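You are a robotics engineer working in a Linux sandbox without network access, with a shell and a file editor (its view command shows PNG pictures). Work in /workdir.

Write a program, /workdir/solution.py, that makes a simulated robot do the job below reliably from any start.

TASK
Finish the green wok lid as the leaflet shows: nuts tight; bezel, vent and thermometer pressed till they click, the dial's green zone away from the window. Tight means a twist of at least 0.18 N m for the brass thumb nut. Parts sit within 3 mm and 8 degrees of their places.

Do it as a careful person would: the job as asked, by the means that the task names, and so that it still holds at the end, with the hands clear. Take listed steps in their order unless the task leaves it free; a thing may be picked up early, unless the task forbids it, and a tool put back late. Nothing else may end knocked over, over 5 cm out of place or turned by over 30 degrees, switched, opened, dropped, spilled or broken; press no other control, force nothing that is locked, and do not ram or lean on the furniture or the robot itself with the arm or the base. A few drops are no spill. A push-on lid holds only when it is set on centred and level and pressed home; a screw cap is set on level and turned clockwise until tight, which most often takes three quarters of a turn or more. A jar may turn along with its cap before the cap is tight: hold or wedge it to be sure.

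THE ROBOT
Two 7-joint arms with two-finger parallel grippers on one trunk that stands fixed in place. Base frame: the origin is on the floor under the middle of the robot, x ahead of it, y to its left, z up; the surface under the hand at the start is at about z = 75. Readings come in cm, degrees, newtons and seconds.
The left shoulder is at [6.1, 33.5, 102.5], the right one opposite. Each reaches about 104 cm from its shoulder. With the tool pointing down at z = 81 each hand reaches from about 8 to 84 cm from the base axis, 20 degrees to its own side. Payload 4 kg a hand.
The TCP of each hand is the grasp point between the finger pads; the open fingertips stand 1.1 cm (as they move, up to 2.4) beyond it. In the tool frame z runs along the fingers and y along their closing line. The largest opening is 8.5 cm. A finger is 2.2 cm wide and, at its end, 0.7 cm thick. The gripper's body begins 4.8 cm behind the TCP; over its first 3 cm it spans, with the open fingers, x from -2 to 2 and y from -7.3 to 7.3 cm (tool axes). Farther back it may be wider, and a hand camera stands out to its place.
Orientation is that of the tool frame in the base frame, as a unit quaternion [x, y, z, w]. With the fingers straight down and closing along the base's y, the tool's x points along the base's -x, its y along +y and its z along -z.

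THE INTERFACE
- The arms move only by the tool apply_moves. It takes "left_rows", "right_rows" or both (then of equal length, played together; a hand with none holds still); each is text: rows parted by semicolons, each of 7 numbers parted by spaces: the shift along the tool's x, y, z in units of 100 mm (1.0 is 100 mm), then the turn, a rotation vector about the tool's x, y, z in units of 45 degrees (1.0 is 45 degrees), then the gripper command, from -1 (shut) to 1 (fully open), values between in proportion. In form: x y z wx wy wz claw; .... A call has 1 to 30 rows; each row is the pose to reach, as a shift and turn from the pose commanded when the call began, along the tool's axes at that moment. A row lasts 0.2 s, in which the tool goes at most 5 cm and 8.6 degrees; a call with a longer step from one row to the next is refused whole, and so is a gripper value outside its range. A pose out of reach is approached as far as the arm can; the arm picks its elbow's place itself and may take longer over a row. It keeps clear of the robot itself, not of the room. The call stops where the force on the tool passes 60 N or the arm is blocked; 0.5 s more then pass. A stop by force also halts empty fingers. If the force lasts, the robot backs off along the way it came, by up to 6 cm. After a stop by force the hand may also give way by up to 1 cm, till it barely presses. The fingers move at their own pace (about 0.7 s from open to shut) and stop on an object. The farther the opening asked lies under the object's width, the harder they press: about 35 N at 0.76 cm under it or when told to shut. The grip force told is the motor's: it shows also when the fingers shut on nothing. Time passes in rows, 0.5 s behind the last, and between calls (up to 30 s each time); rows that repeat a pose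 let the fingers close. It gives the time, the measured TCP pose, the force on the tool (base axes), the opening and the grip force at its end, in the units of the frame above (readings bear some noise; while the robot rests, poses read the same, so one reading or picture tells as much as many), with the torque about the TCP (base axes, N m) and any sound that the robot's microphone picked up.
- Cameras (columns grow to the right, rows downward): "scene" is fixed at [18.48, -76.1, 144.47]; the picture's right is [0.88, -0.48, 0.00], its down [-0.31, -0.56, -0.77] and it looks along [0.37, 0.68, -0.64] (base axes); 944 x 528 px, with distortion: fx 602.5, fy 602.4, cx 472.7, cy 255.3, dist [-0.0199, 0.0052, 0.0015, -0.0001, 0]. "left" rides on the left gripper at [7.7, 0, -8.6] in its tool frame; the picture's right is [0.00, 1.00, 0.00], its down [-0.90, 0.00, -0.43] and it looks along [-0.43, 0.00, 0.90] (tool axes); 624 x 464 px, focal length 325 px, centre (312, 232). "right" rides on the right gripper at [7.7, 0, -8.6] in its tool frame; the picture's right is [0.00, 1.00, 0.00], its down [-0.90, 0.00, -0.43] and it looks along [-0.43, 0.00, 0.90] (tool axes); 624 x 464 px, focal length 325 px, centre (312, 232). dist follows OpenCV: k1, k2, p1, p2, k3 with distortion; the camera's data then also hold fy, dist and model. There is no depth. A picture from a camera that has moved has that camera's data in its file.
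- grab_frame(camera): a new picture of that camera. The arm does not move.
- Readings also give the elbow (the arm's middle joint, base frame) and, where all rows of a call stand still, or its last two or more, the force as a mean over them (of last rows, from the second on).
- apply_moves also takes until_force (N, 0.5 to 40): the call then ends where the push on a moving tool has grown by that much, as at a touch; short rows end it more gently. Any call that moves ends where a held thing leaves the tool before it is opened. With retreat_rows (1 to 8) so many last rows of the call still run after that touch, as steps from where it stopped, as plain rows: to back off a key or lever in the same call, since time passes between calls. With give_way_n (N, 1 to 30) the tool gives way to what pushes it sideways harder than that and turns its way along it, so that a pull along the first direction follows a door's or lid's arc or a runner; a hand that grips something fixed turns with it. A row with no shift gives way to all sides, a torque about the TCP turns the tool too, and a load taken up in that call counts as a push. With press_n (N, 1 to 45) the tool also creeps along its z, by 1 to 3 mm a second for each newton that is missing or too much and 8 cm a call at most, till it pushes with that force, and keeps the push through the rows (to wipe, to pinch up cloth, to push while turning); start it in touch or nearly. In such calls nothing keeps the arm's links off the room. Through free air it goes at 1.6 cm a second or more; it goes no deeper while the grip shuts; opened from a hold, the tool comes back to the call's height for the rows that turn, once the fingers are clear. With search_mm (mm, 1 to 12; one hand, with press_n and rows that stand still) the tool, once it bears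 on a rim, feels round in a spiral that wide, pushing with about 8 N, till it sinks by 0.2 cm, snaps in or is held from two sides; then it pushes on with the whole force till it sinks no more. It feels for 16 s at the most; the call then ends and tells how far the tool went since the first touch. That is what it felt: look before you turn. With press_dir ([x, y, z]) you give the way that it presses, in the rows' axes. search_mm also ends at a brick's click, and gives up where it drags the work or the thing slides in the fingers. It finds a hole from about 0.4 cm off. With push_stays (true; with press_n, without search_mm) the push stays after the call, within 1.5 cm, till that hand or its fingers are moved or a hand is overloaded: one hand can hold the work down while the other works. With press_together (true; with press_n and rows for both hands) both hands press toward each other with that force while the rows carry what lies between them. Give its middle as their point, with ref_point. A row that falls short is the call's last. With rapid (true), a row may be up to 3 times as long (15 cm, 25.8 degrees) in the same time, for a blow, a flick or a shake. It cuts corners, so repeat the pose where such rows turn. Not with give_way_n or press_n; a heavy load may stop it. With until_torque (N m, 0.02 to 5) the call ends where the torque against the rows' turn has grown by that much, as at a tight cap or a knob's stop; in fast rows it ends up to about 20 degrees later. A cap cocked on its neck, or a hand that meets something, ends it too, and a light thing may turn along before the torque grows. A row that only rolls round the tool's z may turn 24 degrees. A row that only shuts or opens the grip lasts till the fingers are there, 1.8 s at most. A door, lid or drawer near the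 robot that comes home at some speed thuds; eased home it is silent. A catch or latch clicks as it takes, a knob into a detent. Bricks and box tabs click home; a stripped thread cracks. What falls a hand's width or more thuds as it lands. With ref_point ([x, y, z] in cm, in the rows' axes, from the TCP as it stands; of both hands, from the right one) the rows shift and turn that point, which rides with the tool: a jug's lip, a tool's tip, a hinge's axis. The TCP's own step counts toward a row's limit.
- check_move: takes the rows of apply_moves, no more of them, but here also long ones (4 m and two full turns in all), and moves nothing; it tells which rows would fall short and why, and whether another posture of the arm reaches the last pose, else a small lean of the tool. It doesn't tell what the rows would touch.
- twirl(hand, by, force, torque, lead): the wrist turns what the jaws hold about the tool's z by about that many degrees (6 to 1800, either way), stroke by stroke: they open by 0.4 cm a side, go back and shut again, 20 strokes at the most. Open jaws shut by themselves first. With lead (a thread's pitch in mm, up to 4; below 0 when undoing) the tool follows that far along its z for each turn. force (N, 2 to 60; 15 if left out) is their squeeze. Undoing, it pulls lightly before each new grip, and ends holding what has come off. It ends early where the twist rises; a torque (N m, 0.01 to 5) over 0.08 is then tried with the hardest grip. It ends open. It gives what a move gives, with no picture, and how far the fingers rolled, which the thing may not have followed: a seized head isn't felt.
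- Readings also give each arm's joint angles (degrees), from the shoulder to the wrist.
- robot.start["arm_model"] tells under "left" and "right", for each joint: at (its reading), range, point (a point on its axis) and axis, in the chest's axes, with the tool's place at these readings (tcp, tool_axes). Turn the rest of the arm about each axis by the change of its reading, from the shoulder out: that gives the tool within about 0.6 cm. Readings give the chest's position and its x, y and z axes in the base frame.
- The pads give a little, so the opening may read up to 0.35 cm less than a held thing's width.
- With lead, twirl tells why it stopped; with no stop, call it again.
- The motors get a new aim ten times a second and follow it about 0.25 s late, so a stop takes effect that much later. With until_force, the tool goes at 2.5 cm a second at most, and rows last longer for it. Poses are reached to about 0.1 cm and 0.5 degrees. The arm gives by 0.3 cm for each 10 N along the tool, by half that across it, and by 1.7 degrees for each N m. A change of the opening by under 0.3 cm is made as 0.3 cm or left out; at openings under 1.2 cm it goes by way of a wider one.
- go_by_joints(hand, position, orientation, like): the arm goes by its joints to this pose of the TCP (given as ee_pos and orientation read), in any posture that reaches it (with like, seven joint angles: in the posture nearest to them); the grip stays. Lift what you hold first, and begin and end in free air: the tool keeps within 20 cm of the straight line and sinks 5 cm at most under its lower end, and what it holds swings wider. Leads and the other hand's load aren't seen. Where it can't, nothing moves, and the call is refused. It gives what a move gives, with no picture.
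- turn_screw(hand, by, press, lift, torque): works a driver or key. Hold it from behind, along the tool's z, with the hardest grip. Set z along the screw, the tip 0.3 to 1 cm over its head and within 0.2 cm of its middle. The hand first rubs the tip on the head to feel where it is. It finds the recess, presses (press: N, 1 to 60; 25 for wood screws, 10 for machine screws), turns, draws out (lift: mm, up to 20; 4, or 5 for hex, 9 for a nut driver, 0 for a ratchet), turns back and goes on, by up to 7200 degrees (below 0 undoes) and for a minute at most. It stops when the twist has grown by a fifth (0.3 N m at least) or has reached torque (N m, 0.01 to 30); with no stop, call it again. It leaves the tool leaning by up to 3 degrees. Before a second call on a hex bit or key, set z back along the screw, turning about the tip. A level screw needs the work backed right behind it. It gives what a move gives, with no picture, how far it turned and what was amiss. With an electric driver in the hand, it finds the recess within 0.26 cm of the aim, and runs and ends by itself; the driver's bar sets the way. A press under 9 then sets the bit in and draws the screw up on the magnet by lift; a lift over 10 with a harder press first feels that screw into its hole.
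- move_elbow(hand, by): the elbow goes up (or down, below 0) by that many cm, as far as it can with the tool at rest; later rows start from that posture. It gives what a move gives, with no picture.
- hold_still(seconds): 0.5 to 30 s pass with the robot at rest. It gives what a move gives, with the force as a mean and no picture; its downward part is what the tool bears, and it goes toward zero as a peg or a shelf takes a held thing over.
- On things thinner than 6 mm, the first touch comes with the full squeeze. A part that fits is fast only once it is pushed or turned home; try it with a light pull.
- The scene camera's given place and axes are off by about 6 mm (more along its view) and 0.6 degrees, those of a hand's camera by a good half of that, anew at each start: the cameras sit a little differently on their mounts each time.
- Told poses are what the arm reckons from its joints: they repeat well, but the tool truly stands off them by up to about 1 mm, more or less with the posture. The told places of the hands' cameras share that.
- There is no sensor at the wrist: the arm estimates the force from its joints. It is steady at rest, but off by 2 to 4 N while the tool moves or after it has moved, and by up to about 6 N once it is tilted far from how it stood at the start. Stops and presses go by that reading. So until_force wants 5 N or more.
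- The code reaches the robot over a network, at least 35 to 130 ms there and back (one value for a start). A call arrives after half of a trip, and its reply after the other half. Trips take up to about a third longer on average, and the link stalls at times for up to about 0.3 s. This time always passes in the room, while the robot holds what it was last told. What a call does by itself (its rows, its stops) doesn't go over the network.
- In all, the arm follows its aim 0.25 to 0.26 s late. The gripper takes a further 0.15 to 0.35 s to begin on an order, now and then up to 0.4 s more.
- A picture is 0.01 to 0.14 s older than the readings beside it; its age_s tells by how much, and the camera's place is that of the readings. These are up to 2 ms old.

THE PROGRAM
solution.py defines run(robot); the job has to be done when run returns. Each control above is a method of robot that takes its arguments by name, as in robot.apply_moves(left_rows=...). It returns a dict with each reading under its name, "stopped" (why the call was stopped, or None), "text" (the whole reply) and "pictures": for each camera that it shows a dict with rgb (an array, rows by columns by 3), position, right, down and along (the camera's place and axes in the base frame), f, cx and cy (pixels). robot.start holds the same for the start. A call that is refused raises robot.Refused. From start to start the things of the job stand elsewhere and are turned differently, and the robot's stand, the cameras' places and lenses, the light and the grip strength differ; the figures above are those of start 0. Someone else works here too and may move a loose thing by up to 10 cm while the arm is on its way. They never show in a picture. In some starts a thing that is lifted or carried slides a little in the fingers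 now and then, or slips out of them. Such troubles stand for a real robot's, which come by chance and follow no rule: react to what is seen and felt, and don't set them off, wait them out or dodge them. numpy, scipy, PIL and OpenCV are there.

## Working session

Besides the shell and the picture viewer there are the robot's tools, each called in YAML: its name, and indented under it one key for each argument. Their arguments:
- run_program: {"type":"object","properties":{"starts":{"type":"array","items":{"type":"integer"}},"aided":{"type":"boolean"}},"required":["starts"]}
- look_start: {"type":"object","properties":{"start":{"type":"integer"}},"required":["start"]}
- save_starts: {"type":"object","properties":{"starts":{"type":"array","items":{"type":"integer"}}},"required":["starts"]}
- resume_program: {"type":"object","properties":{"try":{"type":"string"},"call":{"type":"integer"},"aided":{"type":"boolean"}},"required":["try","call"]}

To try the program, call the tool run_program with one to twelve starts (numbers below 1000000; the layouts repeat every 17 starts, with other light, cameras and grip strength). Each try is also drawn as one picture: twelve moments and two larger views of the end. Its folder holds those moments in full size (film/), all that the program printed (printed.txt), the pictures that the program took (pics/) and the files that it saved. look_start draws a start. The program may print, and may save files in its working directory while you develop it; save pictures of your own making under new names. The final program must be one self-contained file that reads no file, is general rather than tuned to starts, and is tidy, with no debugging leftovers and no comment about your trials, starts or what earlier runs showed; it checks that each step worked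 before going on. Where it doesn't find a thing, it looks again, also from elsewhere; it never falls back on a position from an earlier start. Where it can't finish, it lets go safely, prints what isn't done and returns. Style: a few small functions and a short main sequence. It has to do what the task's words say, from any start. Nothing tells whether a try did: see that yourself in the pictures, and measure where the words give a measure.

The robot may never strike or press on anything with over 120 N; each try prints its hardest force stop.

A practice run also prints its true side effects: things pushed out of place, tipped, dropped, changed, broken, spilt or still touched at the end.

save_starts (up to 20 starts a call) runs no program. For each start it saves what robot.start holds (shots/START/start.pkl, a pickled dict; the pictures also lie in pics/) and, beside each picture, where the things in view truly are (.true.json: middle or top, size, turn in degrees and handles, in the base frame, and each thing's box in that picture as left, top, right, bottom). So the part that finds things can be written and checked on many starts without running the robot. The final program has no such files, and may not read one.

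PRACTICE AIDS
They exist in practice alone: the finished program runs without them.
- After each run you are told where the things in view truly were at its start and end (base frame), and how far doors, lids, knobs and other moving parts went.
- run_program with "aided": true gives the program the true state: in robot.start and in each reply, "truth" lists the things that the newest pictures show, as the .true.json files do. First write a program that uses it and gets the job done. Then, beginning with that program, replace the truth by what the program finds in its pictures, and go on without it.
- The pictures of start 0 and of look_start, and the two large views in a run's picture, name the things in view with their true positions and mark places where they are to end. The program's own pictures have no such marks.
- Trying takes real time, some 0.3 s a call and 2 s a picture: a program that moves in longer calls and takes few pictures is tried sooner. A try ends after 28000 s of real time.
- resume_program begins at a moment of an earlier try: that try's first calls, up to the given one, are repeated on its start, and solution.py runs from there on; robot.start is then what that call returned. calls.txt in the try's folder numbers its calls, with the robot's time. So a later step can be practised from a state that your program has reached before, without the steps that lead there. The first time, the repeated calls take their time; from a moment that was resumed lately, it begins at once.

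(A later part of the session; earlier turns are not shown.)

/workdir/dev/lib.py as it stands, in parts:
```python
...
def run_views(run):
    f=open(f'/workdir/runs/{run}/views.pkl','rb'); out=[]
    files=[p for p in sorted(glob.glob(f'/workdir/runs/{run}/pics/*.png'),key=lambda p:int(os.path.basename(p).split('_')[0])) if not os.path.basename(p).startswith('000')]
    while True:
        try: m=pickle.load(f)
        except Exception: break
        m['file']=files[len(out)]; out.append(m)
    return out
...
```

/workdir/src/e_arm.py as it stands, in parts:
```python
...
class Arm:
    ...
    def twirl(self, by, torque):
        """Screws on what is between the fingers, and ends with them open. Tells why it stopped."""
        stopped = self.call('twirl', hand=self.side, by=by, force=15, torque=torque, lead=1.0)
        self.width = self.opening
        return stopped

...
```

```bash
cd /workdir && grep -h "twirl.*by=20\|twirl.*rose" runs/015_start*/log.txt | sed -E 's/q \[[^]]*\]//; s/ force=15//; s/lead=1.0//; s/the twist at the wrist rose to the torque asked for/ROSE/g; s/stops so far: 1, the hardest at 60 N//; s/ +/ /g' | cut -c1-170; for s in 37 42; do echo == $s; ./lgx 015_start$s "SETBACK.*not on its place" 22 1 200 | grep -v " look "; done
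```

```text
 #450 t1157 twirl hand=right by=720 torque=0.22 [67.55 -0.78 87.37] F [ 0. -1. 0.] Tz 0.07 w3.76/0 | ROSE fingers rolled: 12.0 strokes: 2 stopped: ROSE
 #451 t1170 twirl hand=right by=20 torque=0.28 [67.54 -0.76 87.34] F [-1. -2. -1.] Tz 0.20 w3.76/0 | ROSE fingers rolled: 2.0 strokes: 2 stopped: ROSE
 #489 t1436 twirl hand=right by=720 torque=0.22 [ 67.53 -11.57 87.34] F [-0. -1. 1.] Tz -0.10 w3.76/0 | ROSE fingers rolled: 31.0 strokes: 3 stopped: ROSE
 #490 t1447 twirl hand=right by=20 torque=0.28 [ 67.52 -11.58 87.32] F [-1. 0. 0.] Tz -0.04 w3.76/0 | ROSE fingers rolled: 1.0 strokes: 2 stopped: ROSE
 #340 t873 twirl hand=right by=720 torque=0.22 [60.37 -4.67 87.44] F [-0. -0. -0.] Tz 0.20 w3.77/0 | ROSE fingers rolled: 17.0 strokes: 2 stopped: ROSE
 #341 t885 twirl hand=right by=20 torque=0.28 [60.36 -4.66 87.41] F [-0. -1. 0.] Tz 0.21 w3.77/0 | ROSE fingers rolled: 2.0 strokes: 2 stopped: ROSE
 #361 t1110 twirl hand=right by=720 torque=0.22 [ 60.52 -14.72 87.55] F [-1. -0. -1.] Tz 0.17 w3.79/0 | ROSE fingers rolled: 17.0 strokes: 2 stopped: ROSE
 #362 t1123 twirl hand=right by=20 torque=0.28 [ 60.49 -14.71 87.55] F [-1. -1. -1.] Tz 0.10 w3.79/0 | ROSE fingers rolled: 2.0 strokes: 2 stopped: ROSE
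 #364 t891 twirl hand=left by=720 torque=0.22 [66.73 8.36 87.51] F [-0. 0. 0.] Tz 0.02 w3.78/0 | ROSE fingers rolled: 11.0 strokes: 2 stopped: ROSE
 #365 t904 twirl hand=left by=20 torque=0.28 [66.71 8.35 87.53] F [-0. 0. -1.] Tz -0.18 w3.78/0 | fingers rolled: 20.0 strokes: 2
 #330 t869 twirl hand=right by=720 torque=0.22 [67.87 -2.09 87.45] F [0. 1. 0.] Tz -0.03 w3.75/0 | ROSE fingers rolled: 682.0 strokes: 6 stopped: ROSE
 #331 t882 twirl hand=right by=20 torque=0.28 [67.85 -2.09 87.41] F [-1. -0. 1.] Tz -0.08 w3.89/0 | fingers rolled: 20.0 strokes: 2
 #351 t1109 twirl hand=right by=720 torque=0.22 [ 67.89 -11.97 87.43] F [-2. 0. -1.] Tz -0.07 w3.75/0 | ROSE fingers rolled: 11.0 strokes: 2 stopped: ROSE
 #352 t1121 twirl hand=right by=20 torque=0.28 [ 67.89 -11.97 87.39] F [ 0. 1. -1.] Tz -0.13 w3.75/0 | ROSE fingers rolled: 1.0 strokes: 2 stopped: ROSE
 #302 t770 twirl hand=left by=720 torque=0.22 [65.62 6.71 87.4 ] F [-2. -0. -0.] Tz 0.19 w3.80/0 | ROSE fingers rolled: 11.0 strokes: 2 stopped: ROSE
 #303 t782 twirl hand=left by=20 torque=0.28 [65.64 6.7 87.39] F [-1. 0. -2.] Tz 0.25 w3.76/0 | ROSE fingers rolled: 1.0 strokes: 2 stopped: ROSE
 #325 t1040 twirl hand=right by=720 torque=0.22 [66.56 -3.38 87.39] F [ 1. 1. -2.] Tz 0.03 w3.76/0 | ROSE fingers rolled: 71.0 strokes: 3 stopped: ROSE
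 #326 t1052 twirl hand=right by=20 torque=0.28 [66.54 -3.41 87.4 ] F [ 0. 0. -1.] Tz 0.00 w3.76/0 | ROSE fingers rolled: 1.0 strokes: 2 stopped: ROSE
 #270 t706 twirl hand=right by=720 torque=0.22 [55.63 2.8 87.4 ] F [ 0. -0. 1.] Tz 0.06 w3.72/0 | ROSE fingers rolled: 28.0 strokes: 2 stopped: ROSE
 #271 t719 twirl hand=right by=20 torque=0.28 [55.63 2.78 87.38] F [ 0. -0. -0.] Tz 0.19 w3.84/0 | fingers rolled: 20.0 strokes: 2
 #292 t946 twirl hand=right by=720 torque=0.22 [45.3 2.04 87.77] F [-1. -1. 0.] Tz 0.07 w3.81/0 | ROSE fingers rolled: 2.0 strokes: 2 stopped: ROSE
 #293 t958 twirl hand=right by=20 torque=0.28 [45.29 2.01 87.79] F [ 0. -1. 0.] Tz 0.11 w3.81/0 | ROSE fingers rolled: 2.0 strokes: 2 stopped: ROSE
 #319 t809 twirl hand=left by=720 torque=0.22 [61.08 -6.27 87.36] F [-1. -1. -0.] Tz -0.18 w3.75/0 | ROSE fingers rolled: 72.0 strokes: 3 stopped: ROSE
 #320 t820 twirl hand=left by=20 torque=0.28 [61.07 -6.25 87.36] F [-1. 0. -1.] Tz 0.07 w3.75/0 | ROSE fingers rolled: 2.0 strokes: 2 stopped: ROSE
 #341 t1045 twirl hand=right by=720 torque=0.22 [ 60.78 -16.75 87.43] F [1. 1. 1.] Tz 0.29 w3.75/0 | ROSE fingers rolled: 11.0 strokes: 2 stopped: ROSE
 #342 t1057 twirl hand=right by=20 torque=0.28 [ 60.77 -16.74 87.43] F [ 0. -0. -0.] Tz 0.12 w3.75/0 | ROSE fingers rolled: 2.0 strokes: 2 stopped: ROSE
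 #297 t756 twirl hand=right by=720 torque=0.22 [62.62 -0.9 87.5 ] F [-1. -1. 2.] Tz -0.07 w3.76/0 | ROSE fingers rolled: 12.0 strokes: 2 stopped: ROSE
 #298 t768 twirl hand=right by=20 torque=0.28 [62.62 -0.91 87.49] F [-2. -0. 1.] Tz 0.09 w3.76/0 | ROSE fingers rolled: 2.0 strokes: 2 stopped: ROSE
 #320 t989 twirl hand=right by=720 torque=0.22 [ 61.99 -11.33 87.92] F [-2. -0. 4.] Tz 0.08 w3.80/0 | ROSE fingers rolled: 12.0 strokes: 2 stopped: ROSE
 #321 t1001 twirl hand=right by=20 torque=0.28 [ 61.99 -11.32 87.95] F [-4. -1. 3.] Tz 0.00 w3.80/0 | ROSE fingers rolled: 1.0 strokes: 2 stopped: ROSE
 #287 t745 twirl hand=right by=720 torque=0.22 [58.76 5.18 87.39] F [0. 0. 1.] Tz 0.05 w3.71/0 | ROSE fingers rolled: 681.0 strokes: 8 stopped: ROSE
 #288 t757 twirl hand=right by=20 torque=0.28 [58.76 5.17 87.37] F [0. 2. 1.] Tz 0.02 w3.83/0 | ROSE fingers rolled: 2.0 strokes: 2 stopped: ROSE
 #309 t1038 twirl hand=left by=720 torque=0.22 [69.35 4.8 87.39] F [-0. -0. -0.] Tz -0.11 w3.71/0 | ROSE fingers rolled: 249.0 strokes: 6 stopped: ROSE
 #310 t1050 twirl hand=left by=20 torque=0.28 [69.35 4.82 87.37] F [-0. -0. 1.] Tz -0.09 w3.80/0 | ROSE fingers rolled: 2.0 strokes: 2 stopped: ROSE
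 #274 t733 twirl hand=right by=720 torque=0.22 [60.79 -0.38 87.93] F [ 0. -0. -1.] Tz 0.21 w3.75/0 | ROSE fingers rolled: 21.0 strokes: 2 stopped: ROSE
 #275 t745 twirl hand=right by=20 torque=0.28 [60.79 -0.39 87.96] F [-0. 0. 0.] Tz 0.06 w3.75/0 | ROSE fingers rolled: 2.0 strokes: 2 stopped: ROSE
 #321 t1019 twirl hand=right by=720 torque=0.22 [ 60.34 -10.55 87.92] F [ 0. -0. -1.] Tz 0.12 w3.80/0 | ROSE fingers rolled: 687.0 strokes: 7 stopped: ROSE
 #322 t1032 twirl hand=right by=20 torque=0.28 [ 60.32 -10.55 87.93] F [-1. 0. -1.] Tz 0.14 w3.75/0 | ROSE fingers rolled: 1.0 strokes: 2 stopped: ROSE
 #281 t706 twirl hand=left by=720 torque=0.22 [60.74 3.83 87.43] F [-0. -1. -0.] Tz -0.08 w3.75/0 | ROSE fingers rolled: 11.0 strokes: 2 stopped: ROSE
 #282 t719 twirl hand=left by=20 torque=0.28 [60.76 3.85 87.42] F [-1. -1. 2.] Tz -0.09 w3.75/0 | ROSE fingers rolled: 2.0 strokes: 2 stopped: ROSE
 #322 t994 twirl hand=right by=720 torque=0.22 [60.29 -6.46 87.46] F [-1. 0. 0.] Tz -0.06 w3.75/0 | ROSE fingers rolled: 11.0 strokes: 2 stopped: ROSE
 #323 t1006 twirl hand=right by=20 torque=0.28 [60.26 -6.44 87.42] F [0. 0. 0.] Tz 0.00 w3.75/0 | ROSE fingers rolled: 2.0 strokes: 2 stopped: ROSE
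 #285 t725 twirl hand=right by=720 torque=0.22 [67.43 -2.08 87.41] F [0. 0. 2.] Tz 0.12 w3.75/0 | ROSE fingers rolled: 18.0 strokes: 2 stopped: ROSE
 #286 t737 twirl hand=right by=20 torque=0.28 [67.42 -2.08 87.4 ] F [0. 1. 1.] Tz -0.05 w3.75/0 | ROSE fingers rolled: 2.0 strokes: 2 stopped: ROSE
 #308 t969 twirl hand=right by=720 torque=0.22 [ 66.9 -12.45 88.07] F [-0. 0. 1.] Tz 0.05 w3.80/0 | ROSE fingers rolled: 11.0 strokes: 2 stopped: ROSE
 #309 t981 twirl hand=right by=20 torque=0.28 [ 66.89 -12.44 88.08] F [ 0. -1. 0.] Tz -0.08 w3.80/0 | ROSE fingers rolled: 2.0 strokes: 2 stopped: ROSE
== 37
held grommet met 0.47 best 0 0.00 moved [ 0.08 -0. -0.01] [0.05 2.88 0.02] w 2.35
lid met 0.74 [69.54 -7.76 75.04] ax[ 0.05 -0.02] h-89.4
 #111 t219 left=3 [75.25 -3.66 83.2 ] F [-0. 1. -1.] w2.35/38 | 
 #112 t221 left=4 until_force=7 [75.28 -3.7 82.45] F [-2. 0. 4.] w2.35/38 | 
after lower: left 0.20 lateral [ 0.09 -0.05]
 #113 t227 left=30 until_force=33 [75.39 -3.73 82.16] F [-2. 1. 4.] w2.27/37 | TOUCH
after push: left -0.09 False
 #114 t228 left=1 [75.39 -3.74 82.08] F [ 1. -0. 0.] w3.40/0 | 
 #115 t230 left=3 [75.39 -3.72 86.51] F [-1. 1. -1.] w3.40/0 | 
lid met 0.72 [69.52 -7.75 74.97] ax[0.1 0.02] h-89.5
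in place? met 0.59 colour 0.85 [-0.01 0.04 0.2 ] ax[-0.67 -0.22] h-0.0 4 [0.59 0.59 0.52 0.29]
empty hand left cost 1.5 lean 20
 #117 t232 left=6 [75.14 -3.69 86.16] F [-0. -0. -2.] w0.00/30 | 
 #118 t233 left=4 [75.21 -3.66 83.46] F [-1. 0. -1.] w0.00/31 | 
 #119 t239 left=30 until_force=33 [75.36 -3.72 83.01] F [-2. 3. 4.] w0.00/28 | TOUCH
felt 0.16
 #120 t240 left=3 [75.32 -3.69 86.9 ] F [-1. -0. -2.] w0.00/30 | 
lid met 0.75 [69.54 -7.77 74.98] ax[0.07 0.06] h-89.5
in place? met 0.51 colour 0.20 [-0.02 -0.19 0.1 ] ax[-0.73 7.44] h-0.0 36 [ 0.41 0.3 -0.01 -0.02 0. 0. 0.31 0.28]
SETBACK grommet the grommet is not on its place
 #122 t246 left=21 [44.19 53.54 98.15] F [ 1. -0. -1.] w0.00/31 | 
== 42
 #134 t260 right=3 [52.81 5.81 82.38] F [ 2. -0. 0.] w2.37/28 | 
held valve met 0.62 best 0 0.00 moved [ 0. -0. -0.02] [-0. -1.1 -0. ] w 2.37
route seat cost 0.1 drop 0.00 lean 1
 #136 t263 right=11 [66.15 -6.95 90.28] F [2. 1. 0.] w2.37/27 | 
held valve met 0.58 best 0 0.00 moved [ 0.01 0. -0.01] [ 0.05 -0.33 0. ] w 2.37
lid met 0.77 [ 60.25 -10.89 75.06] ax[ 0.13 -0.08] h-90.5
 #138 t265 right=6 [66.09 -6.86 85.24] F [ 3. 1. -2.] w2.37/28 | 
held valve met 0.55 best 0 0.00 moved [-0. -0. -0.05] [ 0.03 -1.42 -0. ] w 2.37
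lid met 0.59 [ 60.27 -10.9 75.1 ] ax[0.18 0. ] h-90.5
 #140 t266 right=3 [66.07 -7.03 84.13] F [ 0. 1. -1.] w2.37/28 | 
 #141 t268 right=5 until_force=7 [66.12 -6.98 83.1 ] F [-1. 1. 5.] w2.37/28 | 
after lower: left 0.11 lateral [ 0.05 -0.02]
 #142 t274 right=30 until_force=33 [66.25 -6.89 82.59] F [1. 1. 2.] w2.37/28 | TOUCH
after push: left -0.40 True
 #143 t275 right=1 [66.13 -6.88 82.49] F [-1. 2. -1.] w3.45/0 | 
 #144 t276 right=3 [66.16 -6.91 87.57] F [-0. 2. -0.] w3.45/0 | 
lid met 0.54 [ 60.16 -11.13 74.97] ax[-0.01 -0. ] h-88.5
in place? met 0.14 colour 0.26 [ 0.02 -0.1 0.3 ] ax[ 1.11 10.68] h0.0 45 [0.1 0.09 0.11 0.08 0.1 0.1 0.11 0.09]
SETBACK valve the valve is not on its place
 #146 t281 right=17 [ 43.62 -53.4 98.03] F [ 1. 0. -0.] w3.45/0 | 
```

```bash
cd /workdir && cat /tmp/v.py; grep -n "look" runs/015_start42/log.txt | grep "#145\|#139" ; grep -n "#121 look" runs/015_start37/log.txt; ./lgx 015_start42 "SETBACK.*not on its place" 0 40 200 | grep -v " look \|t=[0-9]* \["
```

```text
exec(open('dev/lib.py').read())
# v.py run idx... : whole pictures
run=sys.argv[1]; M=run_views(run)
sheet([gam(mview(M[int(i)]).raw,.75) for i in sys.argv[2:]],3 if len(sys.argv)>6 else 2)
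245:  #139 look right v39
255:  #145 look right v40
211:  #121 look left v34
SETBACK valve the valve is not on its place
survey lid 0.67 [ 60.28 -11.39 75. ] ax[ 0.01 -0.01] h-92.3 board 0.68 [60.2 14.49 75. ] ax[-0.01 -0. ] h-0.1
 shield 1.83 [ 70.77 -36.47 76.19] ax[-0. 0.01] h90.0 sure 
 valve 1.72 [66.32 -7.34 80.53] ax[ 0.05 -28.53] h0.0 sure 
 bar 1.71 [ 59.23 -50.51 75. ] ax[-0.01 0. ] h16.0 sure 
 nut 1.65 [ 46.31 -40.42 74.99] ax[ 0. -0.] h0.0 sure 
 nut 1.65 [ 37.79 -14.24 75.01] ax[-0. -0.] h-0.0 sure 
 post 1.60 [ 64.99 -36.26 74.99] ax[ 0. -0.] h0.0 sure 
 washer 1.59 [ 58.75 -37.58 74.99] ax[-0. -0.01] h-0.0 sure 
 washer 1.59 [ 75.55 -30. 75. ] ax[-0. 0.] h0.0 sure 
 post 1.55 [ 36.45 -37.13 75. ] ax[0. 0.] h-0.0 sure 
 post 0.83 [58.19 46.01 77.8 ] ax[0. 0.] h-0.0 x
lid met 0.61 [ 60.32 -11.45 75.06] ax[-0.03 0.08] h-92.0
in place? met 0.77 colour 0.92 [ 0.02 0.03 -0.02] ax[-0.3 -0.55] h-0.0 5 [0.77 0.76 0.24 0.31 0.14]
lid met 0.61 [ 60.32 -11.45 75.06] ax[-0.02 0.07] h-92.0
in place? met 0.77 colour 0.92 [ 0.02 0.03 -0.02] ax[-0.31 -0.55] h-0.0 5 [0.77 0.76 0.23 0.31 0.14]
DONE valve
===== fetch washer right cost 0.8 from [ 58.75 -37.58 74.99] ax[-0. -0.01] h-0.0 held [0. 0. 2.63] ax[-0. 0.] h-0.0 leans 0 0
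```

```bash
cd /workdir && ./lgx 015_start34 "SETBACK valve the valve has" 8 70 190 | grep -v " look "| grep -v "t=[0-9]* \[.* | $" ; ./lgx 015_start34 "did not get through" 3 1 300
```

```text
 #152 t352 left=7 until_force=7 [44.76 16.23 77.95] F [3. 1. 1.] w3.35/0 | 
held valve met 0.70 best 0 0.00 moved [ 0.08 -0. -0.25] [-0.01 0.74 -0.02] w 2.41
route table cost 1.6 drop 0.00 lean 19
 #156 t359 left=22 [ 44.24 -11.77 90.7 ] F [1. 1. 1.] w0.00/23 | stopped in row 17 (left hand): the held thing left the tool; the commanded pose is now the measured one heard: thud 
SETBACK valve the valve has left the fingers
survey lid 0.54 [67.88 -6.21 75.02] ax[ 0.01 -0.01] h-87.3 board 0.64 [65.26 19.43 75. ] ax[-0. 0.01] h-0.2
 shield 1.60 [ 75.67 -31.44 76.18] ax[-0. -0.] h89.9 sure 
 bar 1.54 [ 62.65 -36.07 74.99] ax[ 0.01 -0.02] h124.7 sure 
 post 1.50 [ 47.61 -43.53 74.96] ax[0.01 0.01] h-0.0 sure 
 nut 1.50 [ 70.26 -24.65 74.99] ax[ 0. -0.] h0.0 sure 
 nut 1.50 [ 53.49 -39.8 74.98] ax[ 0. -0.] h-0.0 sure 
 post 1.49 [ 42.64 -25.34 74.99] ax[ 0. -0.01] h0.0 sure 
 washer 1.49 [49.74 -3.48 75.02] ax[-0. 0.] h0.0 sure 
 washer 1.42 [ 52.67 -27.32 74.99] ax[0. 0.] h-0.0 sure 
 valve 1.37 [48.37 -9.05 77.03] ax[0. 0.] h-0.0 sure 
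 washer 0.97 [64.3 -7.77 82.11] ax[56.7 -8.25] h81.7 x
 post 0.85 [63.35 50.99 77.8 ] ax[ 0. -0.01] h0.0 x
 shield 0.83 [ 87.88 -57.71 76.2 ] ax[-0. 0.] h-0.4 x
===== fetch valve left cost 63.7 from [48.37 -9.05 77.03] ax[0. 0.] h-0.0 held [0.58 0. 1.46] ax[-43.89 0. ] h61.7 leans 50 40
sighted 1.55 [ 0.01 -0.03 -0. ] [48.38 -9.09 77.03] ax[0. 0.01] h-0.0
 #179 t418 left=7 until_force=7 [ 47.47 -10.25 77.45] F [ 1. -1. 1.] w3.45/0 | 
held valve met 0.61 best 0 0.00 moved [ 0.06 -0.01 -0.16] [-0.06 1.36 -0.07] w 2.37
route table cost 4.7 drop 0.04 lean 41
held valve met 0.49 best 0 0.00 moved [ 0.01 0.01 -0. ] [ 0.02 -0.65 0.02] w 2.37
 #186 t430 left=9 until_force=7 [ 45.31 -11.06 77.67] F [1. 1. 2.] w2.37/28 | TOUCH
 #189 t444 left=22 [ 42.01 -13.04 89.26] F [ 3. -1. -1.] w8.52/0 | left hand out of reach, approached as far as the arm can: row 17 (row 17: joint 7 at its end (1 is at the shoulder)
SETBACK valve the left arm did not get through: it fell short
 #187 t431 left=1 [ 45.31 -11.06 77.67] F [1. 1. 1.] w3.45/0 | 
 #188 t433 left=3 [ 45.25 -11.07 81.71] F [3. 1. 1.] w3.45/0 | 
 #189 t444 left=22 [ 42.01 -13.04 89.26] F [ 3. -1. -1.] w8.52/0 | left hand out of reach, approached as far as the arm can: row 17 (row 17: joint 7 at its end (1 is at the shoulder); short by 0.4 cm and 10.0 degrees) 
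SETBACK valve the left arm did not get through: it fell short
 #190 t449 left=23 [44.12 53.53 97.99] F [ 2. 1. -0.] w8.52/0 | 
```

```bash
cd /workdir && python3 /tmp/v.py 015_start42 39 40; cp v/a.png v/b.png; python3 /tmp/v.py 015_start37 33 34; python3 -c "
import cv2,numpy as np
a=cv2.imread('v/a.png');b=cv2.imread('v/b.png');cv2.imwrite('v/a.png',np.vstack([b,a]))"; grep "#18[5-9] \|#190 " runs/015_start34/log.txt | cut -c1-200;  ./lgx 015_start34 "SETBACK bar the bar has" 6 125 190 | grep -v " look "| grep -v "t=[0-9]* \[.* | $" | grep -v " post \| washer \| shield "
```

```text
  #185 t428 apply left_rows=4 [ 45.23 -11.04  78.57] F [2. 0. 0.] Tz -0.10 w2.37/28 q [ 23  52 -10  97 -64  35 -52] |  left joints allow a turn about the tool's z of: [330.0, -130.0]
  #186 t430 apply left_rows=9 until_force=7 [ 45.31 -11.06  77.67] F [1. 1. 2.] Tz 0.06 w2.37/28 q [ 23  53 -10  97 -65  34 -51] | stopped in row 9 (left hand): the force on the tool changed by as muc
  #187 t431 apply left_rows=1 [ 45.31 -11.06  77.67] F [1. 1. 1.] Tz 0.04 w3.45/0 q [ 23  53 -10  97 -65  34 -51] |  left joints allow a turn about the tool's z of: [330.0, -130.0]
  #188 t433 apply left_rows=3 [ 45.25 -11.07  81.71] F [3. 1. 1.] Tz -0.34 w3.45/0 q [ 24  48  -8  97 -62  37 -57] |  left joints allow a turn about the tool's z of: [340.0, -120.0]
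  #189 t444 apply left_rows=22 [ 42.01 -13.04  89.26] F [ 3. -1. -1.] Tz 0.11 w8.52/0 q [ 101   88  117   96  -88   88 -176] |  left hand out of reach, approached as far as the arm can: row 17 (row 17
  #190 t449 apply left_rows=23 [44.12 53.53 97.99] F [ 2.  1. -0.] Tz -0.05 w8.52/0 q [ 17  34  73  96 -34  76  35] |  left joints allow a turn about the tool's z of: [170.0, -240.0]
held bar met 0.51 best 0 0.00 moved [-0.03 -0. 0.09] [-0.08 -0.04 -0.2 ] w 2.79
route seat cost 0.8 drop 0.00 lean 0
 #341 t730 right=14 [ 62.77 -35.89 90.43] F [ 0. -0. 1.] w2.04/1 | stopped in row 5 (right hand): the held thing left the tool; the commanded pose is now the measured one stopped in 
SETBACK bar the bar has left the fingers
survey lid 0.60 [67.81 -6.19 75. ] ax[0.01 0.01] h-87.1 board 0.64 [65.24 19.43 75.01] ax[-0.01 0. ] h-0.1
 nut 1.44 [ 70.29 -24.69 74.99] ax[0. 0.] h-0.0 sure 
 bar 1.13 [ 54.87 -41.92 75.01] ax[0.01 0.01] h112.8 
lid met 0.45 [67.91 -6.12 74.99] ax[-0.03 -0.06] h-87.0
in place? met 0.15 colour -0.03 [ 0.03 -0.14 0.02] ax[-0.19 11.11] h0.0 90 [0.1 0.11 0.1 0.11 0.09 0.11 0.06 0.09]
scrutinised bar 0.69 [ 54.63 -42.11 75.02] ax[-0. 0.02] h116.3 tilt 0 False
SETBACK bar the bar is not where it seemed to be
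survey lid 0.61 [67.81 -6.19 75. ] ax[0.01 0.01] h-86.9 board 0.68 [65.29 19.49 74.99] ax[-0. -0.] h-0.1
 nut 1.45 [ 70.28 -24.66 75. ] ax[0. 0.] h-0.0 sure 
 bar 1.11 [ 54.76 -41.98 75.01] ax[0.01 0. ] h114.8 
lid met 0.45 [67.9 -6.14 74.98] ax[0.03 0. ] h-87.0
in place? met 0.16 colour -0.03 [ 0.03 -0.14 0.01] ax[-0.34 11.56] h-0.1 90 [0.1 0.11 0.1 0.11 0.11 0.12 0.05 0.09]
scrutinised bar 0.68 [ 54.77 -42.08 75. ] ax[0.02 0.02] h114.6 tilt 0 False
SETBACK bar the bar is not where it seemed to be
survey lid 0.57 [67.8 -6.17 75.01] ax[0. 0.] h-87.1 board 0.62 [65.22 19.45 75.01] ax[-0. 0.] h-0.0
 nut 1.39 [ 70.25 -24.59 74.99] ax[-0.01 -0. ] h-0.0 sure 
 bar 1.34 [ 54.96 -41.97 75. ] ax[ 0. -0.01] h112.8 sure 
===== fetch bar right cost 0.7 from [ 54.96 -41.97 75. ] ax[ 0. -0.01] h112.8 held [0. 0. 2.51] ax[ 0. -0.] h180.0 leans 0 0
sighted 1.08 [0.03 0.05 0. ] [ 54.98 -41.92 75. ] ax[ 0.01 -0.02] h112.6
 #419 t914 right=7 until_force=7 [ 55. -41.85 77.5 ] F [-0. -1. -1.] w3.80/0 | 
held bar met 0.21 best 0 0.20 moved [-0. -0.01 -0.16] [-1.95 -0.51 0.01] w 2.79
route seat cost 0.6 drop 0.00 lean 2
held bar met 0.31 best 0 0.30 moved [ 0.01 -0.01 -0.11] [-0.17 -1.11 0.17] w 2.79
lid met 0.59 [67.9 -6.09 74.88] ax[ 0.02 -0.08] h-87.2
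held bar met 0.30 best 0 0.35 moved [ 0.04 -0.01 -0.06] [0.05 0.6 0.22] w 2.79
 #428 t926 right=11 until_force=7 [67.82 -6.01 87.2 ] F [ 0. 1. -1.] w2.76/27 | TOUCH
after lower: left 1.73 lateral [ 0.04 -0.03]
 #429 t932 right=5 press_n=10 search_mm=3 [67.73 -6.24 84.72] F [ 1. -1. 1.] w2.76/28 | stopped in row 5 (right hand): it sank and bears again, or is held from two sides; the comman
after search: left -0.75 lateral [-0.05 -0.26]
lid met 0.64 [67.71 -6.16 74.96] ax[ 0.02 -0.05] h-86.9
in place? met 0.72 colour 0.92 [ 0.08 0.03 -0.07] ax[0.48 0.37] h0.1 10 [0.72 0.53 0.42 0.24 0.14 0.07 0.11 0.12]
DONE bar
===== fetch nut right cost 2.4 from [ 70.25 -24.59 74.99] ax[-0.01 -0. ] h-0.0 held [-0. 0. 2.54] ax[ 0. -0.] h-80.0 leans 0 0
sighted 1.65 [ 0.08 -0.12 -0. ] [ 70.33 -24.72 74.99] ax[-0.01 -0.01] h-0.0
```

View /workdir/v/a.png

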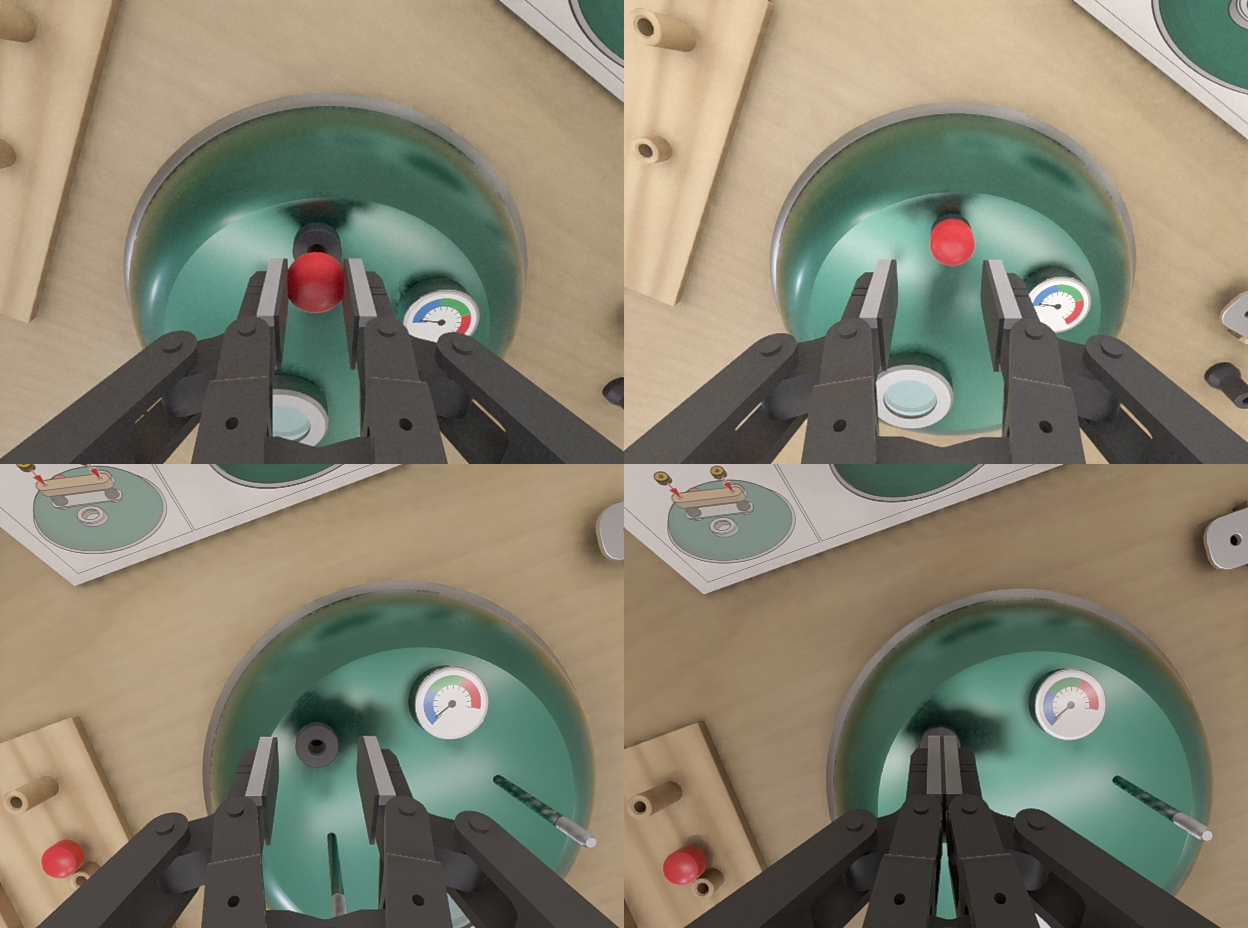

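```bash
cd /workdir && n=$(grep -n "scrutinised bar" runs/015_start34/log.txt | head -1 | cut -d: -f1); ./lg 015_start34 $((n-4)) $n 150; grep -n "sighted 1.08" -B2 runs/015_start34/log.txt | cut -c1-100; ./lgx 015_start34 "nut is not to be seen" 0 30 190 | grep -v " look "| grep -v "t=[0-9]* \[.* | $"; cat dev/lib.py | head -70
```

```text
 #366 t793 right=22 [ 52.02 -44.76 83.17] F [ 1. -2. 1.] Tz 0.34 w8.52/0 | 
 #367 look right v110
 #368 t798 right=22 [ 55.35 -42.05 84.37] F [-0. -2. -1.] Tz 0.03 w8.52/0 | 
 #369 look right v111
scrutinised bar 0.69 [ 54.63 -42.11 75.02] ax[-0. 0.02] h116.3 tilt 0 False
658-  #416 t910 apply right_rows=15 [ 54.96 -42.03  82.  ] F [ 1. -0.  1.] Tz 0.09 w3.80/0 q [ -1  4
659-  #417 look right v132
660:sighted 1.08 [0.03 0.05 0.  ] [ 54.98 -41.92  75.  ] ax[ 0.01 -0.02] h112.6
SETBACK nut the nut is not to be seen
survey lid 0.62 [67.67 -5.99 75.03] ax[0.01 0.01] h-87.8 board 0.64 [65.23 19.44 75. ] ax[-0. 0.] h-0.0
 nut 1.43 [ 53.4 -39.89 74.98] ax[0. 0.01] h-0.0 sure 
===== fetch nut right cost 0.5 from [ 53.4 -39.89 74.98] ax[0. 0.01] h-0.0 held [0. 0. 2.89] ax[0. 0.] h30.0 leans 0 0
sighted 1.68 [ 0.06 -0.04 -0. ] [ 53.46 -39.94 74.98] ax[0. 0.01] h-0.0
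 #475 t1217 right=7 until_force=7 [ 53.52 -39.98 77.86] F [ 1. -0. 0.] w3.48/0 | 
held nut met 0.73 best 0 0.00 moved [ 0.04 -0. -0.03] [-0.04 0.63 0. ] w 2.6
import sys, glob, pickle, types, time
sys.path.insert(0,'/workdir/dev')
import geo
from geo import load, sheet, gam
for f in sorted(glob.glob('/workdir/src/[a-y]_*.py')): exec(compile(open(f).read(),f,'exec'))
np.set_printoptions(precision=3, suppress=True, linewidth=170)
def mounts(start):
    return {s:calibrate(start['pictures'][s],start[s+'_opening'])[0] for s in ('left','right')}
def view_of(p,M,side=None):
    if 'p' in p: tool=pose(p['p'],p['R'])
    else: tool=pose(p['position'],np.c_[p['right'],p['down'],p['along']])@inverse(MOUNT)
    v=View(p,tool,M[p.get('side',side)],p.get('w',8.5)); v.raw=p['rgb']; return v
def crop(v,X,hw,hh,z,items=(),g=.7):
    u=np.round(v.project(np.asarray(X,float))).astype(int); im=cv2.copyMakeBorder(v.raw,300,300,300,300,0); u=np.clip(u,-100,700)
    c=gam(cv2.resize(im[300+u[1]-hh:300+u[1]+hh,300+u[0]-hw:300+u[0]+hw],None,fx=z,fy=z,interpolation=cv2.INTER_CUBIC),g)
    for sh,T in items:
        for q in v.project(visible_edges(sh,T,v)[:,:3]): cv2.circle(c,tuple(np.round((q-u+[hw,hh]+.5)*z-.5).astype(int).tolist()),1 if z>2.2 else 0,(255,0,255),-1)
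    return c
import os
if os.path.exists('/workdir/v/a.png'): os.remove('/workdir/v/a.png')
def run_views(run):
    f=open(f'/workdir/runs/{run}/views.pkl','rb'); out=[]
    files=[p for p in sorted(glob.glob(f'/workdir/runs/{run}/pics/*.png'),key=lambda p:int(os.path.basename(p).split('_')[0])) if not os.path.basename(p).startswith('000')]
    while True:
        try: m=pickle.load(f)
        except Exception: break
        m['file']=files[len(out)]; out.append(m)
    return out
def mview(m):
    rgb=cv2.imread(m['file'])[:,:,::-1].copy()
    v=View(dict(rgb=rgb,f=m['f'],cx=m['c'][0],cy=m['c'][1]),m['tool'],m['mount'],m['opening']); v.raw=rgb; v.meta=m; return v
def over(v,items,others=(),g=.7,z=1):
    im=gam(cv2.resize(v.raw,None,fx=z,fy=z,interpolation=cv2.INTER_CUBIC),g)
    for sh,T in items:
        for q in v.project(visible_edges(sh,T,v,others)[:,:3]): cv2.circle(im,tuple(np.round((q+.5)*z-.5).astype(int).tolist()),0,(255,0,255),-1)
    return im
NAMES={'orange window seal':'seal','window pane':'pane','heat shield':'shield','beech lid bar':'bar','white heat washer':'washer','black lid post':'post','window bezel':'bezel','black vent grommet':'grommet','red steam valve':'valve','lid thermometer':'thermometer','brass thumb nut':'nut'}
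def true_pose(t):
    n=NAMES[t['name']]; R=turn(UP,t['yaw'])@turn([1,0,0],t['tilt'] if t['tilt']>170 else 0)
    return n,pose(np.array(t['centre'])-R@[0,0,SHAPES[n].height/2],R)
def dataset(s,pat='*'):
    d=f'/workdir/runs/006_start{s}/'; M=mounts(load(d+'start.pkl')); out=[]
    for f in sorted(glob.glob(d+pat+'.pkl')):
        b=os.path.basename(f)[:-4]
        if b in('start','truth'): continue
        v=view_of(load(f),M); v.name=b; out.append(v)
    return out,load(d+'truth.pkl')
DS=(17,19,23,24,25,27,29,30)
def fixtures(T):
    l=[t for t in T if t['name']=='green wok lid'][0]; lid=pose([*l['centre'][:2],75],turn(UP,l['yaw']))
    sh=[t for t in T if t['name']=='heat shield'][0]; o=np.round((np.array(sh['centre'])-[75.8,-31.5,76.2])/5)*5
    lf=[t for t in T if t['name']=='wok lid leaflet'][0]
    return [Thing('lid',lid),Thing('board',pose(o+[65.2,19.5,75])),Thing('leaflet',pose([lf['centre'][0]-7.5,lf['centre'][1],75],turn(UP,lf['yaw']+90)))]
import json
class R:
    def __init__(s,st): s.start=st
def world(s):
    st=load(f'shots/{s}/start.pkl'); T={}
    for f in glob.glob(f'shots/{s}/pics/*.true.json'):
        for t in json.load(open(f))['things']: T[t['name'],tuple(t['centre'])]=t
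    T=list(T.values())
    if not any(t['name']=='wok lid leaflet' for t in T): T.append(dict(name='wok lid leaflet',centre=[89,-6,0],yaw=-90))
    arms=[Arm(R(st),sd) for sd in('left','right')]
    fix=fixtures(T); parts=[Thing(*true_pose(t)) for t in T if t['name'] in NAMES]
    for p in parts:
        if p.name=='shield': fix.append(Thing('stand',p.where)); p.where[2,3]=76.2
        elif p.name in('seal','pane'): p.where[2,3]=76.8
        else: p.where=ways_to_lie(p.shape,p.where,Relief(fix[:2]))[-1]
    if s==13:
        g=[p for p in parts if p.name=='grommet'][0]; g.where=resting(g.shape,turn(UP,30)@turn([1,0,0],90),g.middle,Relief([]))
```

```bash
cd /workdir && python3 /tmp/v.py 015_start34 110 111 132 133; python3 - <<'E'
exec(open('dev/lib.py').read().replace("if os.path.exists('/workdir/v/a.png'): os.remove('/workdir/v/a.png')",""))
M=run_views('015_start34')
for i in (110,132): print([(t['name'],t['centre'],t['yaw'],t['tilt']) for t in M[i]['truth'] if 'bar' in t['name'] or 'thumb' in t['name']])
E
sed -n 70,100p dev/lib.py
```

```text
[('beech lid bar', [55.0, -41.9, 76.9], 112.0, 10), ('brass thumb nut', [53.5, -40.0, 75.7], 85.0, 0), ('brass thumb nut', [70.3, -24.7, 75.7], 132.0, 0)]
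[('beech lid bar', [55.0, -41.9, 76.9], 112.0, 10), ('brass thumb nut', [53.5, -40.0, 75.7], 85.0, 0), ('brass thumb nut', [70.3, -24.7, 75.7], 132.0, 0)]
        g=[p for p in parts if p.name=='grommet'][0]; g.where=resting(g.shape,turn(UP,30)@turn([1,0,0],90),g.middle,Relief([]))
    return arms,fix,parts
def note(*a): print(*a)
def fmt(T): return '%s ax%s h%.1f' % (T[:3, 3].round(2), (T[:2, 2] * 57.3).round(1), heading(T[:3, 0]))
def bench_of(run, lid, done):
    b=Bench(R(load(f'/workdir/runs/{run}/start.pkl'))); b.done=STEPS[:done]; b.lid=Thing('lid',pose([*lid[:2],75],turn(UP,lid[2])),1,b.assembly); return b
```

View /workdir/v/a.png

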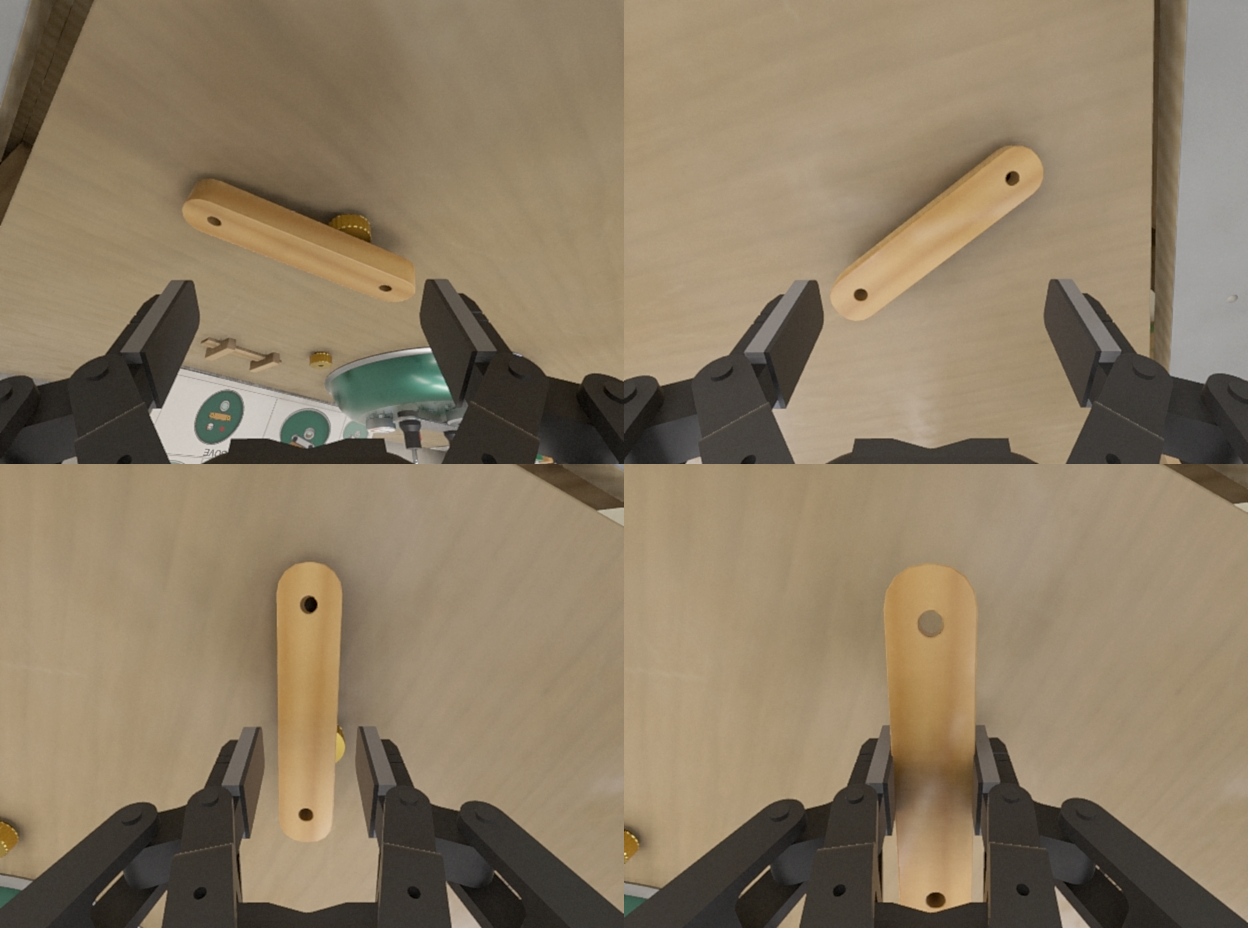

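```bash
cd /workdir && for s in 46 35 38; do echo == $s; ./lgx 015_start$s "did not get the" 8 36 190 | grep -v " look " | awk 'NR<=8 || /seal|bezel|shield/' | grep -v " x$" | cut -c1-170; done
```

```text
== 46
 #21 t77 left=11 [57.25 34.89 83.82] F [-0. -1. -1.] w1.88/0 | 
sighted 1.51 [-0.07 -0.04 -0. ] [58.08 33.27 76.78] ax[-0.01 0. ] h0.0
 #23 t79 left=4 [57.13 34.99 81.4 ] F [-1. 0. 1.] w1.88/0 | 
 #24 t80 left=3 [57.19 34.85 81.33] F [-2. 1. 0.] w1.88/0 | 
 #25 t82 left=7 until_force=7 [57.15 34.78 79.4 ] F [-0. -0. 1.] w1.88/0 | 
 #26 t83 left=1 [57.23 34.88 79.64] F [-2. 1. 4.] w0.00/25 | 
 #27 t85 left=1 [57.2 34.86 79.64] F [-1. 0. 0.] w1.88/0 | 
SETBACK seal the fingers did not get the seal
 shield 1.64 [ 75.77 -21.58 76.18] ax[-0. 0.01] h90.1 sure 
 seal 1.47 [58.23 32.98 76.83] ax[-0. 0.01] h0.0 sure 
 bezel 1.44 [52.55 43.5 74.99] ax[-0.03 -0.01] h-0.0 sure 
== 35
===== fetch bezel left cost 13.6 from [85.25 13.43 75.02] ax[ 0.03 -0.03] h0.0 held [-0.95 0. 2.17] ax[28.65 -0. ] h-44.1 leans 30 30
 #53 t121 left=16 [85. 13.64 81.67] F [-1. -0. -1.] w7.08/0 | 
sighted 1.52 [-0.05 0.11 -0.04] [85.2 13.54 74.98] ax[ 0.02 -0.02] h0.0
 #55 t123 left=4 [85. 13.67 79.35] F [-1. 0. 2.] w7.08/0 | 
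 #56 t125 left=7 until_force=7 [84.99 13.64 77.36] F [ 0. -0. 1.] w7.08/0 | 
 #57 t127 left=1 [85.05 13.71 77.58] F [-1. -1. 4.] w0.00/26 | 
 #58 t128 left=1 [84.99 13.66 77.38] F [-1. -2. 1.] w7.08/0 | 
SETBACK bezel the fingers did not get the bezel
 shield 1.72 [ 70.8 -36.49 76.2 ] ax[-0. 0.02] h90.1 sure 
 bezel 1.44 [76.54 12.28 74.99] ax[ 0.01 -0.01] h0.0 sure 
== 38
===== fetch shield right cost 7.3 from [ 75.8 -26.46 76.2 ] ax[-0. 0.] h90.3 held [-0.6 -0. 2.42] ax[-0. -0.] h-0.0 leans 0 0
 #169 t324 right=13 [ 75.79 -25.8 83.09] F [-1. 2. -1.] w4.40/0 | 
sighted 1.76 [-0.03 0.05 -0.01] [ 75.77 -26.41 76.19] ax[-0. -0.03] h90.1
 #171 t325 right=4 [ 75.81 -25.85 80.6 ] F [ 1. 1. -1.] w4.40/0 | 
 #172 t327 right=7 until_force=7 [ 75.79 -25.83 78.58] F [-1. 2. 1.] w4.40/0 | 
 #173 t329 right=1 [ 75.89 -25.83 78.86] F [-2. 0. 3.] w2.60/0 | 
 #174 t330 right=1 [ 75.87 -25.86 78.65] F [-0. 2. 0.] w4.40/0 | 
SETBACK shield the fingers did not get the shield
 shield 1.59 [ 77.1 -26.42 76.19] ax[-0.01 -0. ] h90.0 sure 
===== fetch shield right cost 9.2 from [ 77.1 -26.42 76.19] ax[-0.01 -0. ] h90.0 held [0.59 0. 2.13] ax[9.95 0. ] h-0.0 leans 10 10
held shield met 0.49 best 0 0.00 moved [-0.01 -0.01 0.07] [ 0.82 -0.57 0.27] w 3.4
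```

```bash
cd /workdir && for d in runs/015_start* runs/012_start*; do r=$(basename $d); n=$(grep -n "fetch seal" $d/log.txt | head -1 | cut -d: -f1); ./lg $r $n $((n+12)) 200 | grep -A2 "fetch\|until_force" | grep -v "look\|^--" | awk '/fetch/{printf "%s ", $0; next} /until_force/{f=1} f{printf "%s ", $0} END{print ""}' | sed -E 's/===== fetch seal//; s/cost [0-9.]+ from \[[^]]*\] ax\[[^]]*\] h[-0-9.]+//; s/#[0-9]+ t[0-9]+ (left|right)=[0-9]+//g; s/until_force=7//; s/Tz [-0-9.]+//g; s/\[ ?[-0-9.]+ +[-0-9.]+ +(7[0-9.]+|8[0-9.]+) *\]/z\1/g; s/ +/ /g' | cut -c1-200; done
```

```text
 left held [0. 1.88 2.5 ] ax[ 0. -0.] h20.0 leans 0 0 z79.32 F [ 1. -2. 2.] w1.85/0 | z79.32 F [ 1. -2. 1.] w0.81/28 | z83.32 F [-0. -1. -0.] w0.81/28 | 
 right held [0. 1.87 2.5 ] ax[-0. 0.] h100.0 leans 0 0 z79.37 F [-1. 1. 1.] w1.83/0 | z79.34 F [-1. 1. 0.] w0.80/33 | z83.41 F [1. 1. 1.] w0.80/33 | 
 left held [ 0. -1.87 2.5 ] ax[0. 0.] h-10.0 leans 0 0 z79.3 F [ 0. -0. -0.] w1.89/0 | z79.3 F [ 0. 0. -0.] w0.77/31 | z83.34 F [-0. 0. -1.] w0.77/30 | 
 left held [ 0. -1.87 2.6 ] ax[-0. 0.] h-100.0 leans 0 0 z79.37 F [-1. 0. 1.] w1.89/0 | z79.34 F [-0. 0. 1.] w0.76/38 | z83.42 F [ 0. 0. -1.] w0.76/38 | 
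 left held [ 0. -1.87 2.6 ] ax[-0. 0.] h-20.0 leans 0 0 z79.38 F [ 0. -1. 1.] w1.88/0 | z79.38 F [-1. 0. -0.] w0.84/36 | z83.42 F [-0. 1. -2.] w0.84/36 | 
 left held [ 0. -1.87 2.6 ] ax[0. 0.] h-90.0 leans 0 0 z79.31 F [ 1. -1. 0.] w1.83/0 | z79.4 F [ 1. -1. 0.] w0.84/33 | z83.42 F [2. 0. 0.] w0.84/33 | 
 right held [-0. -1.87 2.5 ] ax[-0. 0.] h-50.0 leans 0 0 z79.33 F [ 1. 0. -2.] w1.83/0 | z79.34 F [ 1. 0. -2.] w0.84/28 | z83.26 F [ 2. 2. -2.] w0.84/27 | 
 left held [-0. -1.88 2.5 ] ax[ 0. -0.] h-10.0 leans 0 0 z79.28 F [-1. 0. 1.] w1.88/0 | z79.28 F [-1. 0. 1.] w0.76/30 | z83.35 F [-0. -0. -1.] w0.76/30 | 
 left held [0. 1.87 2.6 ] ax[ 0. -0.] h30.0 leans 0 0 z79.4 F [-0. -0. 1.] w1.88/0 | z79.64 F [-2. 1. 4.] w0.00/25 | z79.64 F [-1. 0. 0.] w1.88/0 | 
 left held [-0. 1.87 2.5 ] ax[ 0. -0.] h-60.0 leans 0 0 z79.35 F [-1. 0. 1.] w1.88/0 | z79.36 F [-1. -1. 1.] w0.75/44 | z83.37 F [-0. 0. -1.] w0.75/44 | 
 left held [ 0. -1.88 2.5 ] ax[ 0. -0.] h-10.0 leans 0 0 z79.22 F [-1. -1. 1.] w1.83/0 | z79.23 F [-1. -1. 1.] w0.81/29 | z83.28 F [ 1. -3. 2.] w0.81/30 | 
 left held [-0. -1.87 2.5 ] ax[0. 0.] h-100.0 leans 0 0 z79.32 F [-0. 2. 1.] w1.89/0 | z79.22 F [-0. 1. 1.] w0.76/33 | z83.25 F [ 0. 1. -0.] w0.76/34 | 
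 left held [0. 1.87 2.5 ] ax[-0. 0.] h20.0 leans 0 0 z79.26 F [-1. 0. 1.] w1.79/0 | z79.28 F [-1. 0. 1.] w0.84/35 | z83.33 F [ 0. 0. -2.] w0.81/34 | 
 right held [0. 1.88 2.5 ] ax[0. 0.] h70.0 leans 0 0 z79.28 F [0. 0. 0.] w1.84/0 | z79.27 F [0. 0. 0.] w0.84/37 | z83.34 F [-1. -1. -2.] w0.84/37 | 
 right held [0. 1.88 2.6 ] ax[ 0. -0.] h80.0 leans 0 0 z79.39 F [ 1. -0. -2.] w1.79/0 | z79.4 F [ 1. -0. -2.] w0.84/32 | z83.38 F [ 0. 0. -2.] w0.84/32 | 
 left held [0. 1.88 2.6 ] ax[-0. 0.] h20.0 leans 0 0 z79.38 F [ 1. 1. -1.] w1.84/0 | z79.41 F [ 1. 1. -1.] w0.85/32 | z83.39 F [ 0. -0. -1.] w0.85/33 | 
 left held [0. 1.87 2.6 ] ax[-0. -0.] h20.0 leans 0 0 z79.36 F [ 1. 1. -0.] w1.87/0 | z79.38 F [ 1. 1. -0.] w0.86/42 | z83.37 F [ 0. -1. -1.] w0.86/42 | 
 left held [ 0. -1.88 2.6 ] ax[0. 0.] h-0.0 leans 0 0 z79.37 F [-0. -1. 1.] w1.87/0 | z79.39 F [-0. -0. -0.] w0.85/34 | z83.43 F [-1. 0. -3.] w0.85/35 | 
 left held [ 0. -1.88 2.6 ] ax[-0. -0.] h-10.0 leans 0 0 z79.41 F [ 2. -1. 0.] w1.89/0 | z79.4 F [ 2. -0. 0.] w0.80/33 | z83.37 F [ 1. -0. 1.] w0.80/33 | 
 left held [0. 1.87 2.5 ] ax[-0. -0.] h80.0 leans 0 0 z79.26 F [0. 1. 2.] w1.84/0 | z79.31 F [0. 1. 1.] w0.80/35 | z83.31 F [-1. 1. -1.] w0.80/34 | 
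 left held [ 0. -1.88 2.6 ] ax[0. 0.] h-20.0 leans 0 0 z79.33 F [0. 0. 0.] w1.88/0 | z79.33 F [ 0. -0. 0.] w0.84/38 | z83.37 F [ 0. 1. -0.] w0.84/38 | 
 left held [0. 1.88 2.5 ] ax[-0. 0.] h20.0 leans 0 0 z79.29 F [ 1. -0. 2.] w1.82/0 | z79.3 F [-1. -0. 2.] w0.84/37 | z83.37 F [-1. -0. 2.] w0.84/37 | 
 left held [0. 1.88 2.5 ] ax[-0. 0.] h-30.0 leans 0 0 z79.31 F [ 1. 1. -0.] w1.87/0 | z79.33 F [ 1. 1. -1.] w0.79/34 | z83.33 F [ 1. 2. -1.] w0.79/35 | 
 left held [ 0. -1.88 2.5 ] ax[ 0. -0.] h-10.0 leans 0 0 z79.3 F [-1. 2. 3.] w1.84/0 | z79.29 F [-1. 2. 3.] w0.80/38 | z83.3 F [-1. 1. 1.] w0.80/38 | 
```

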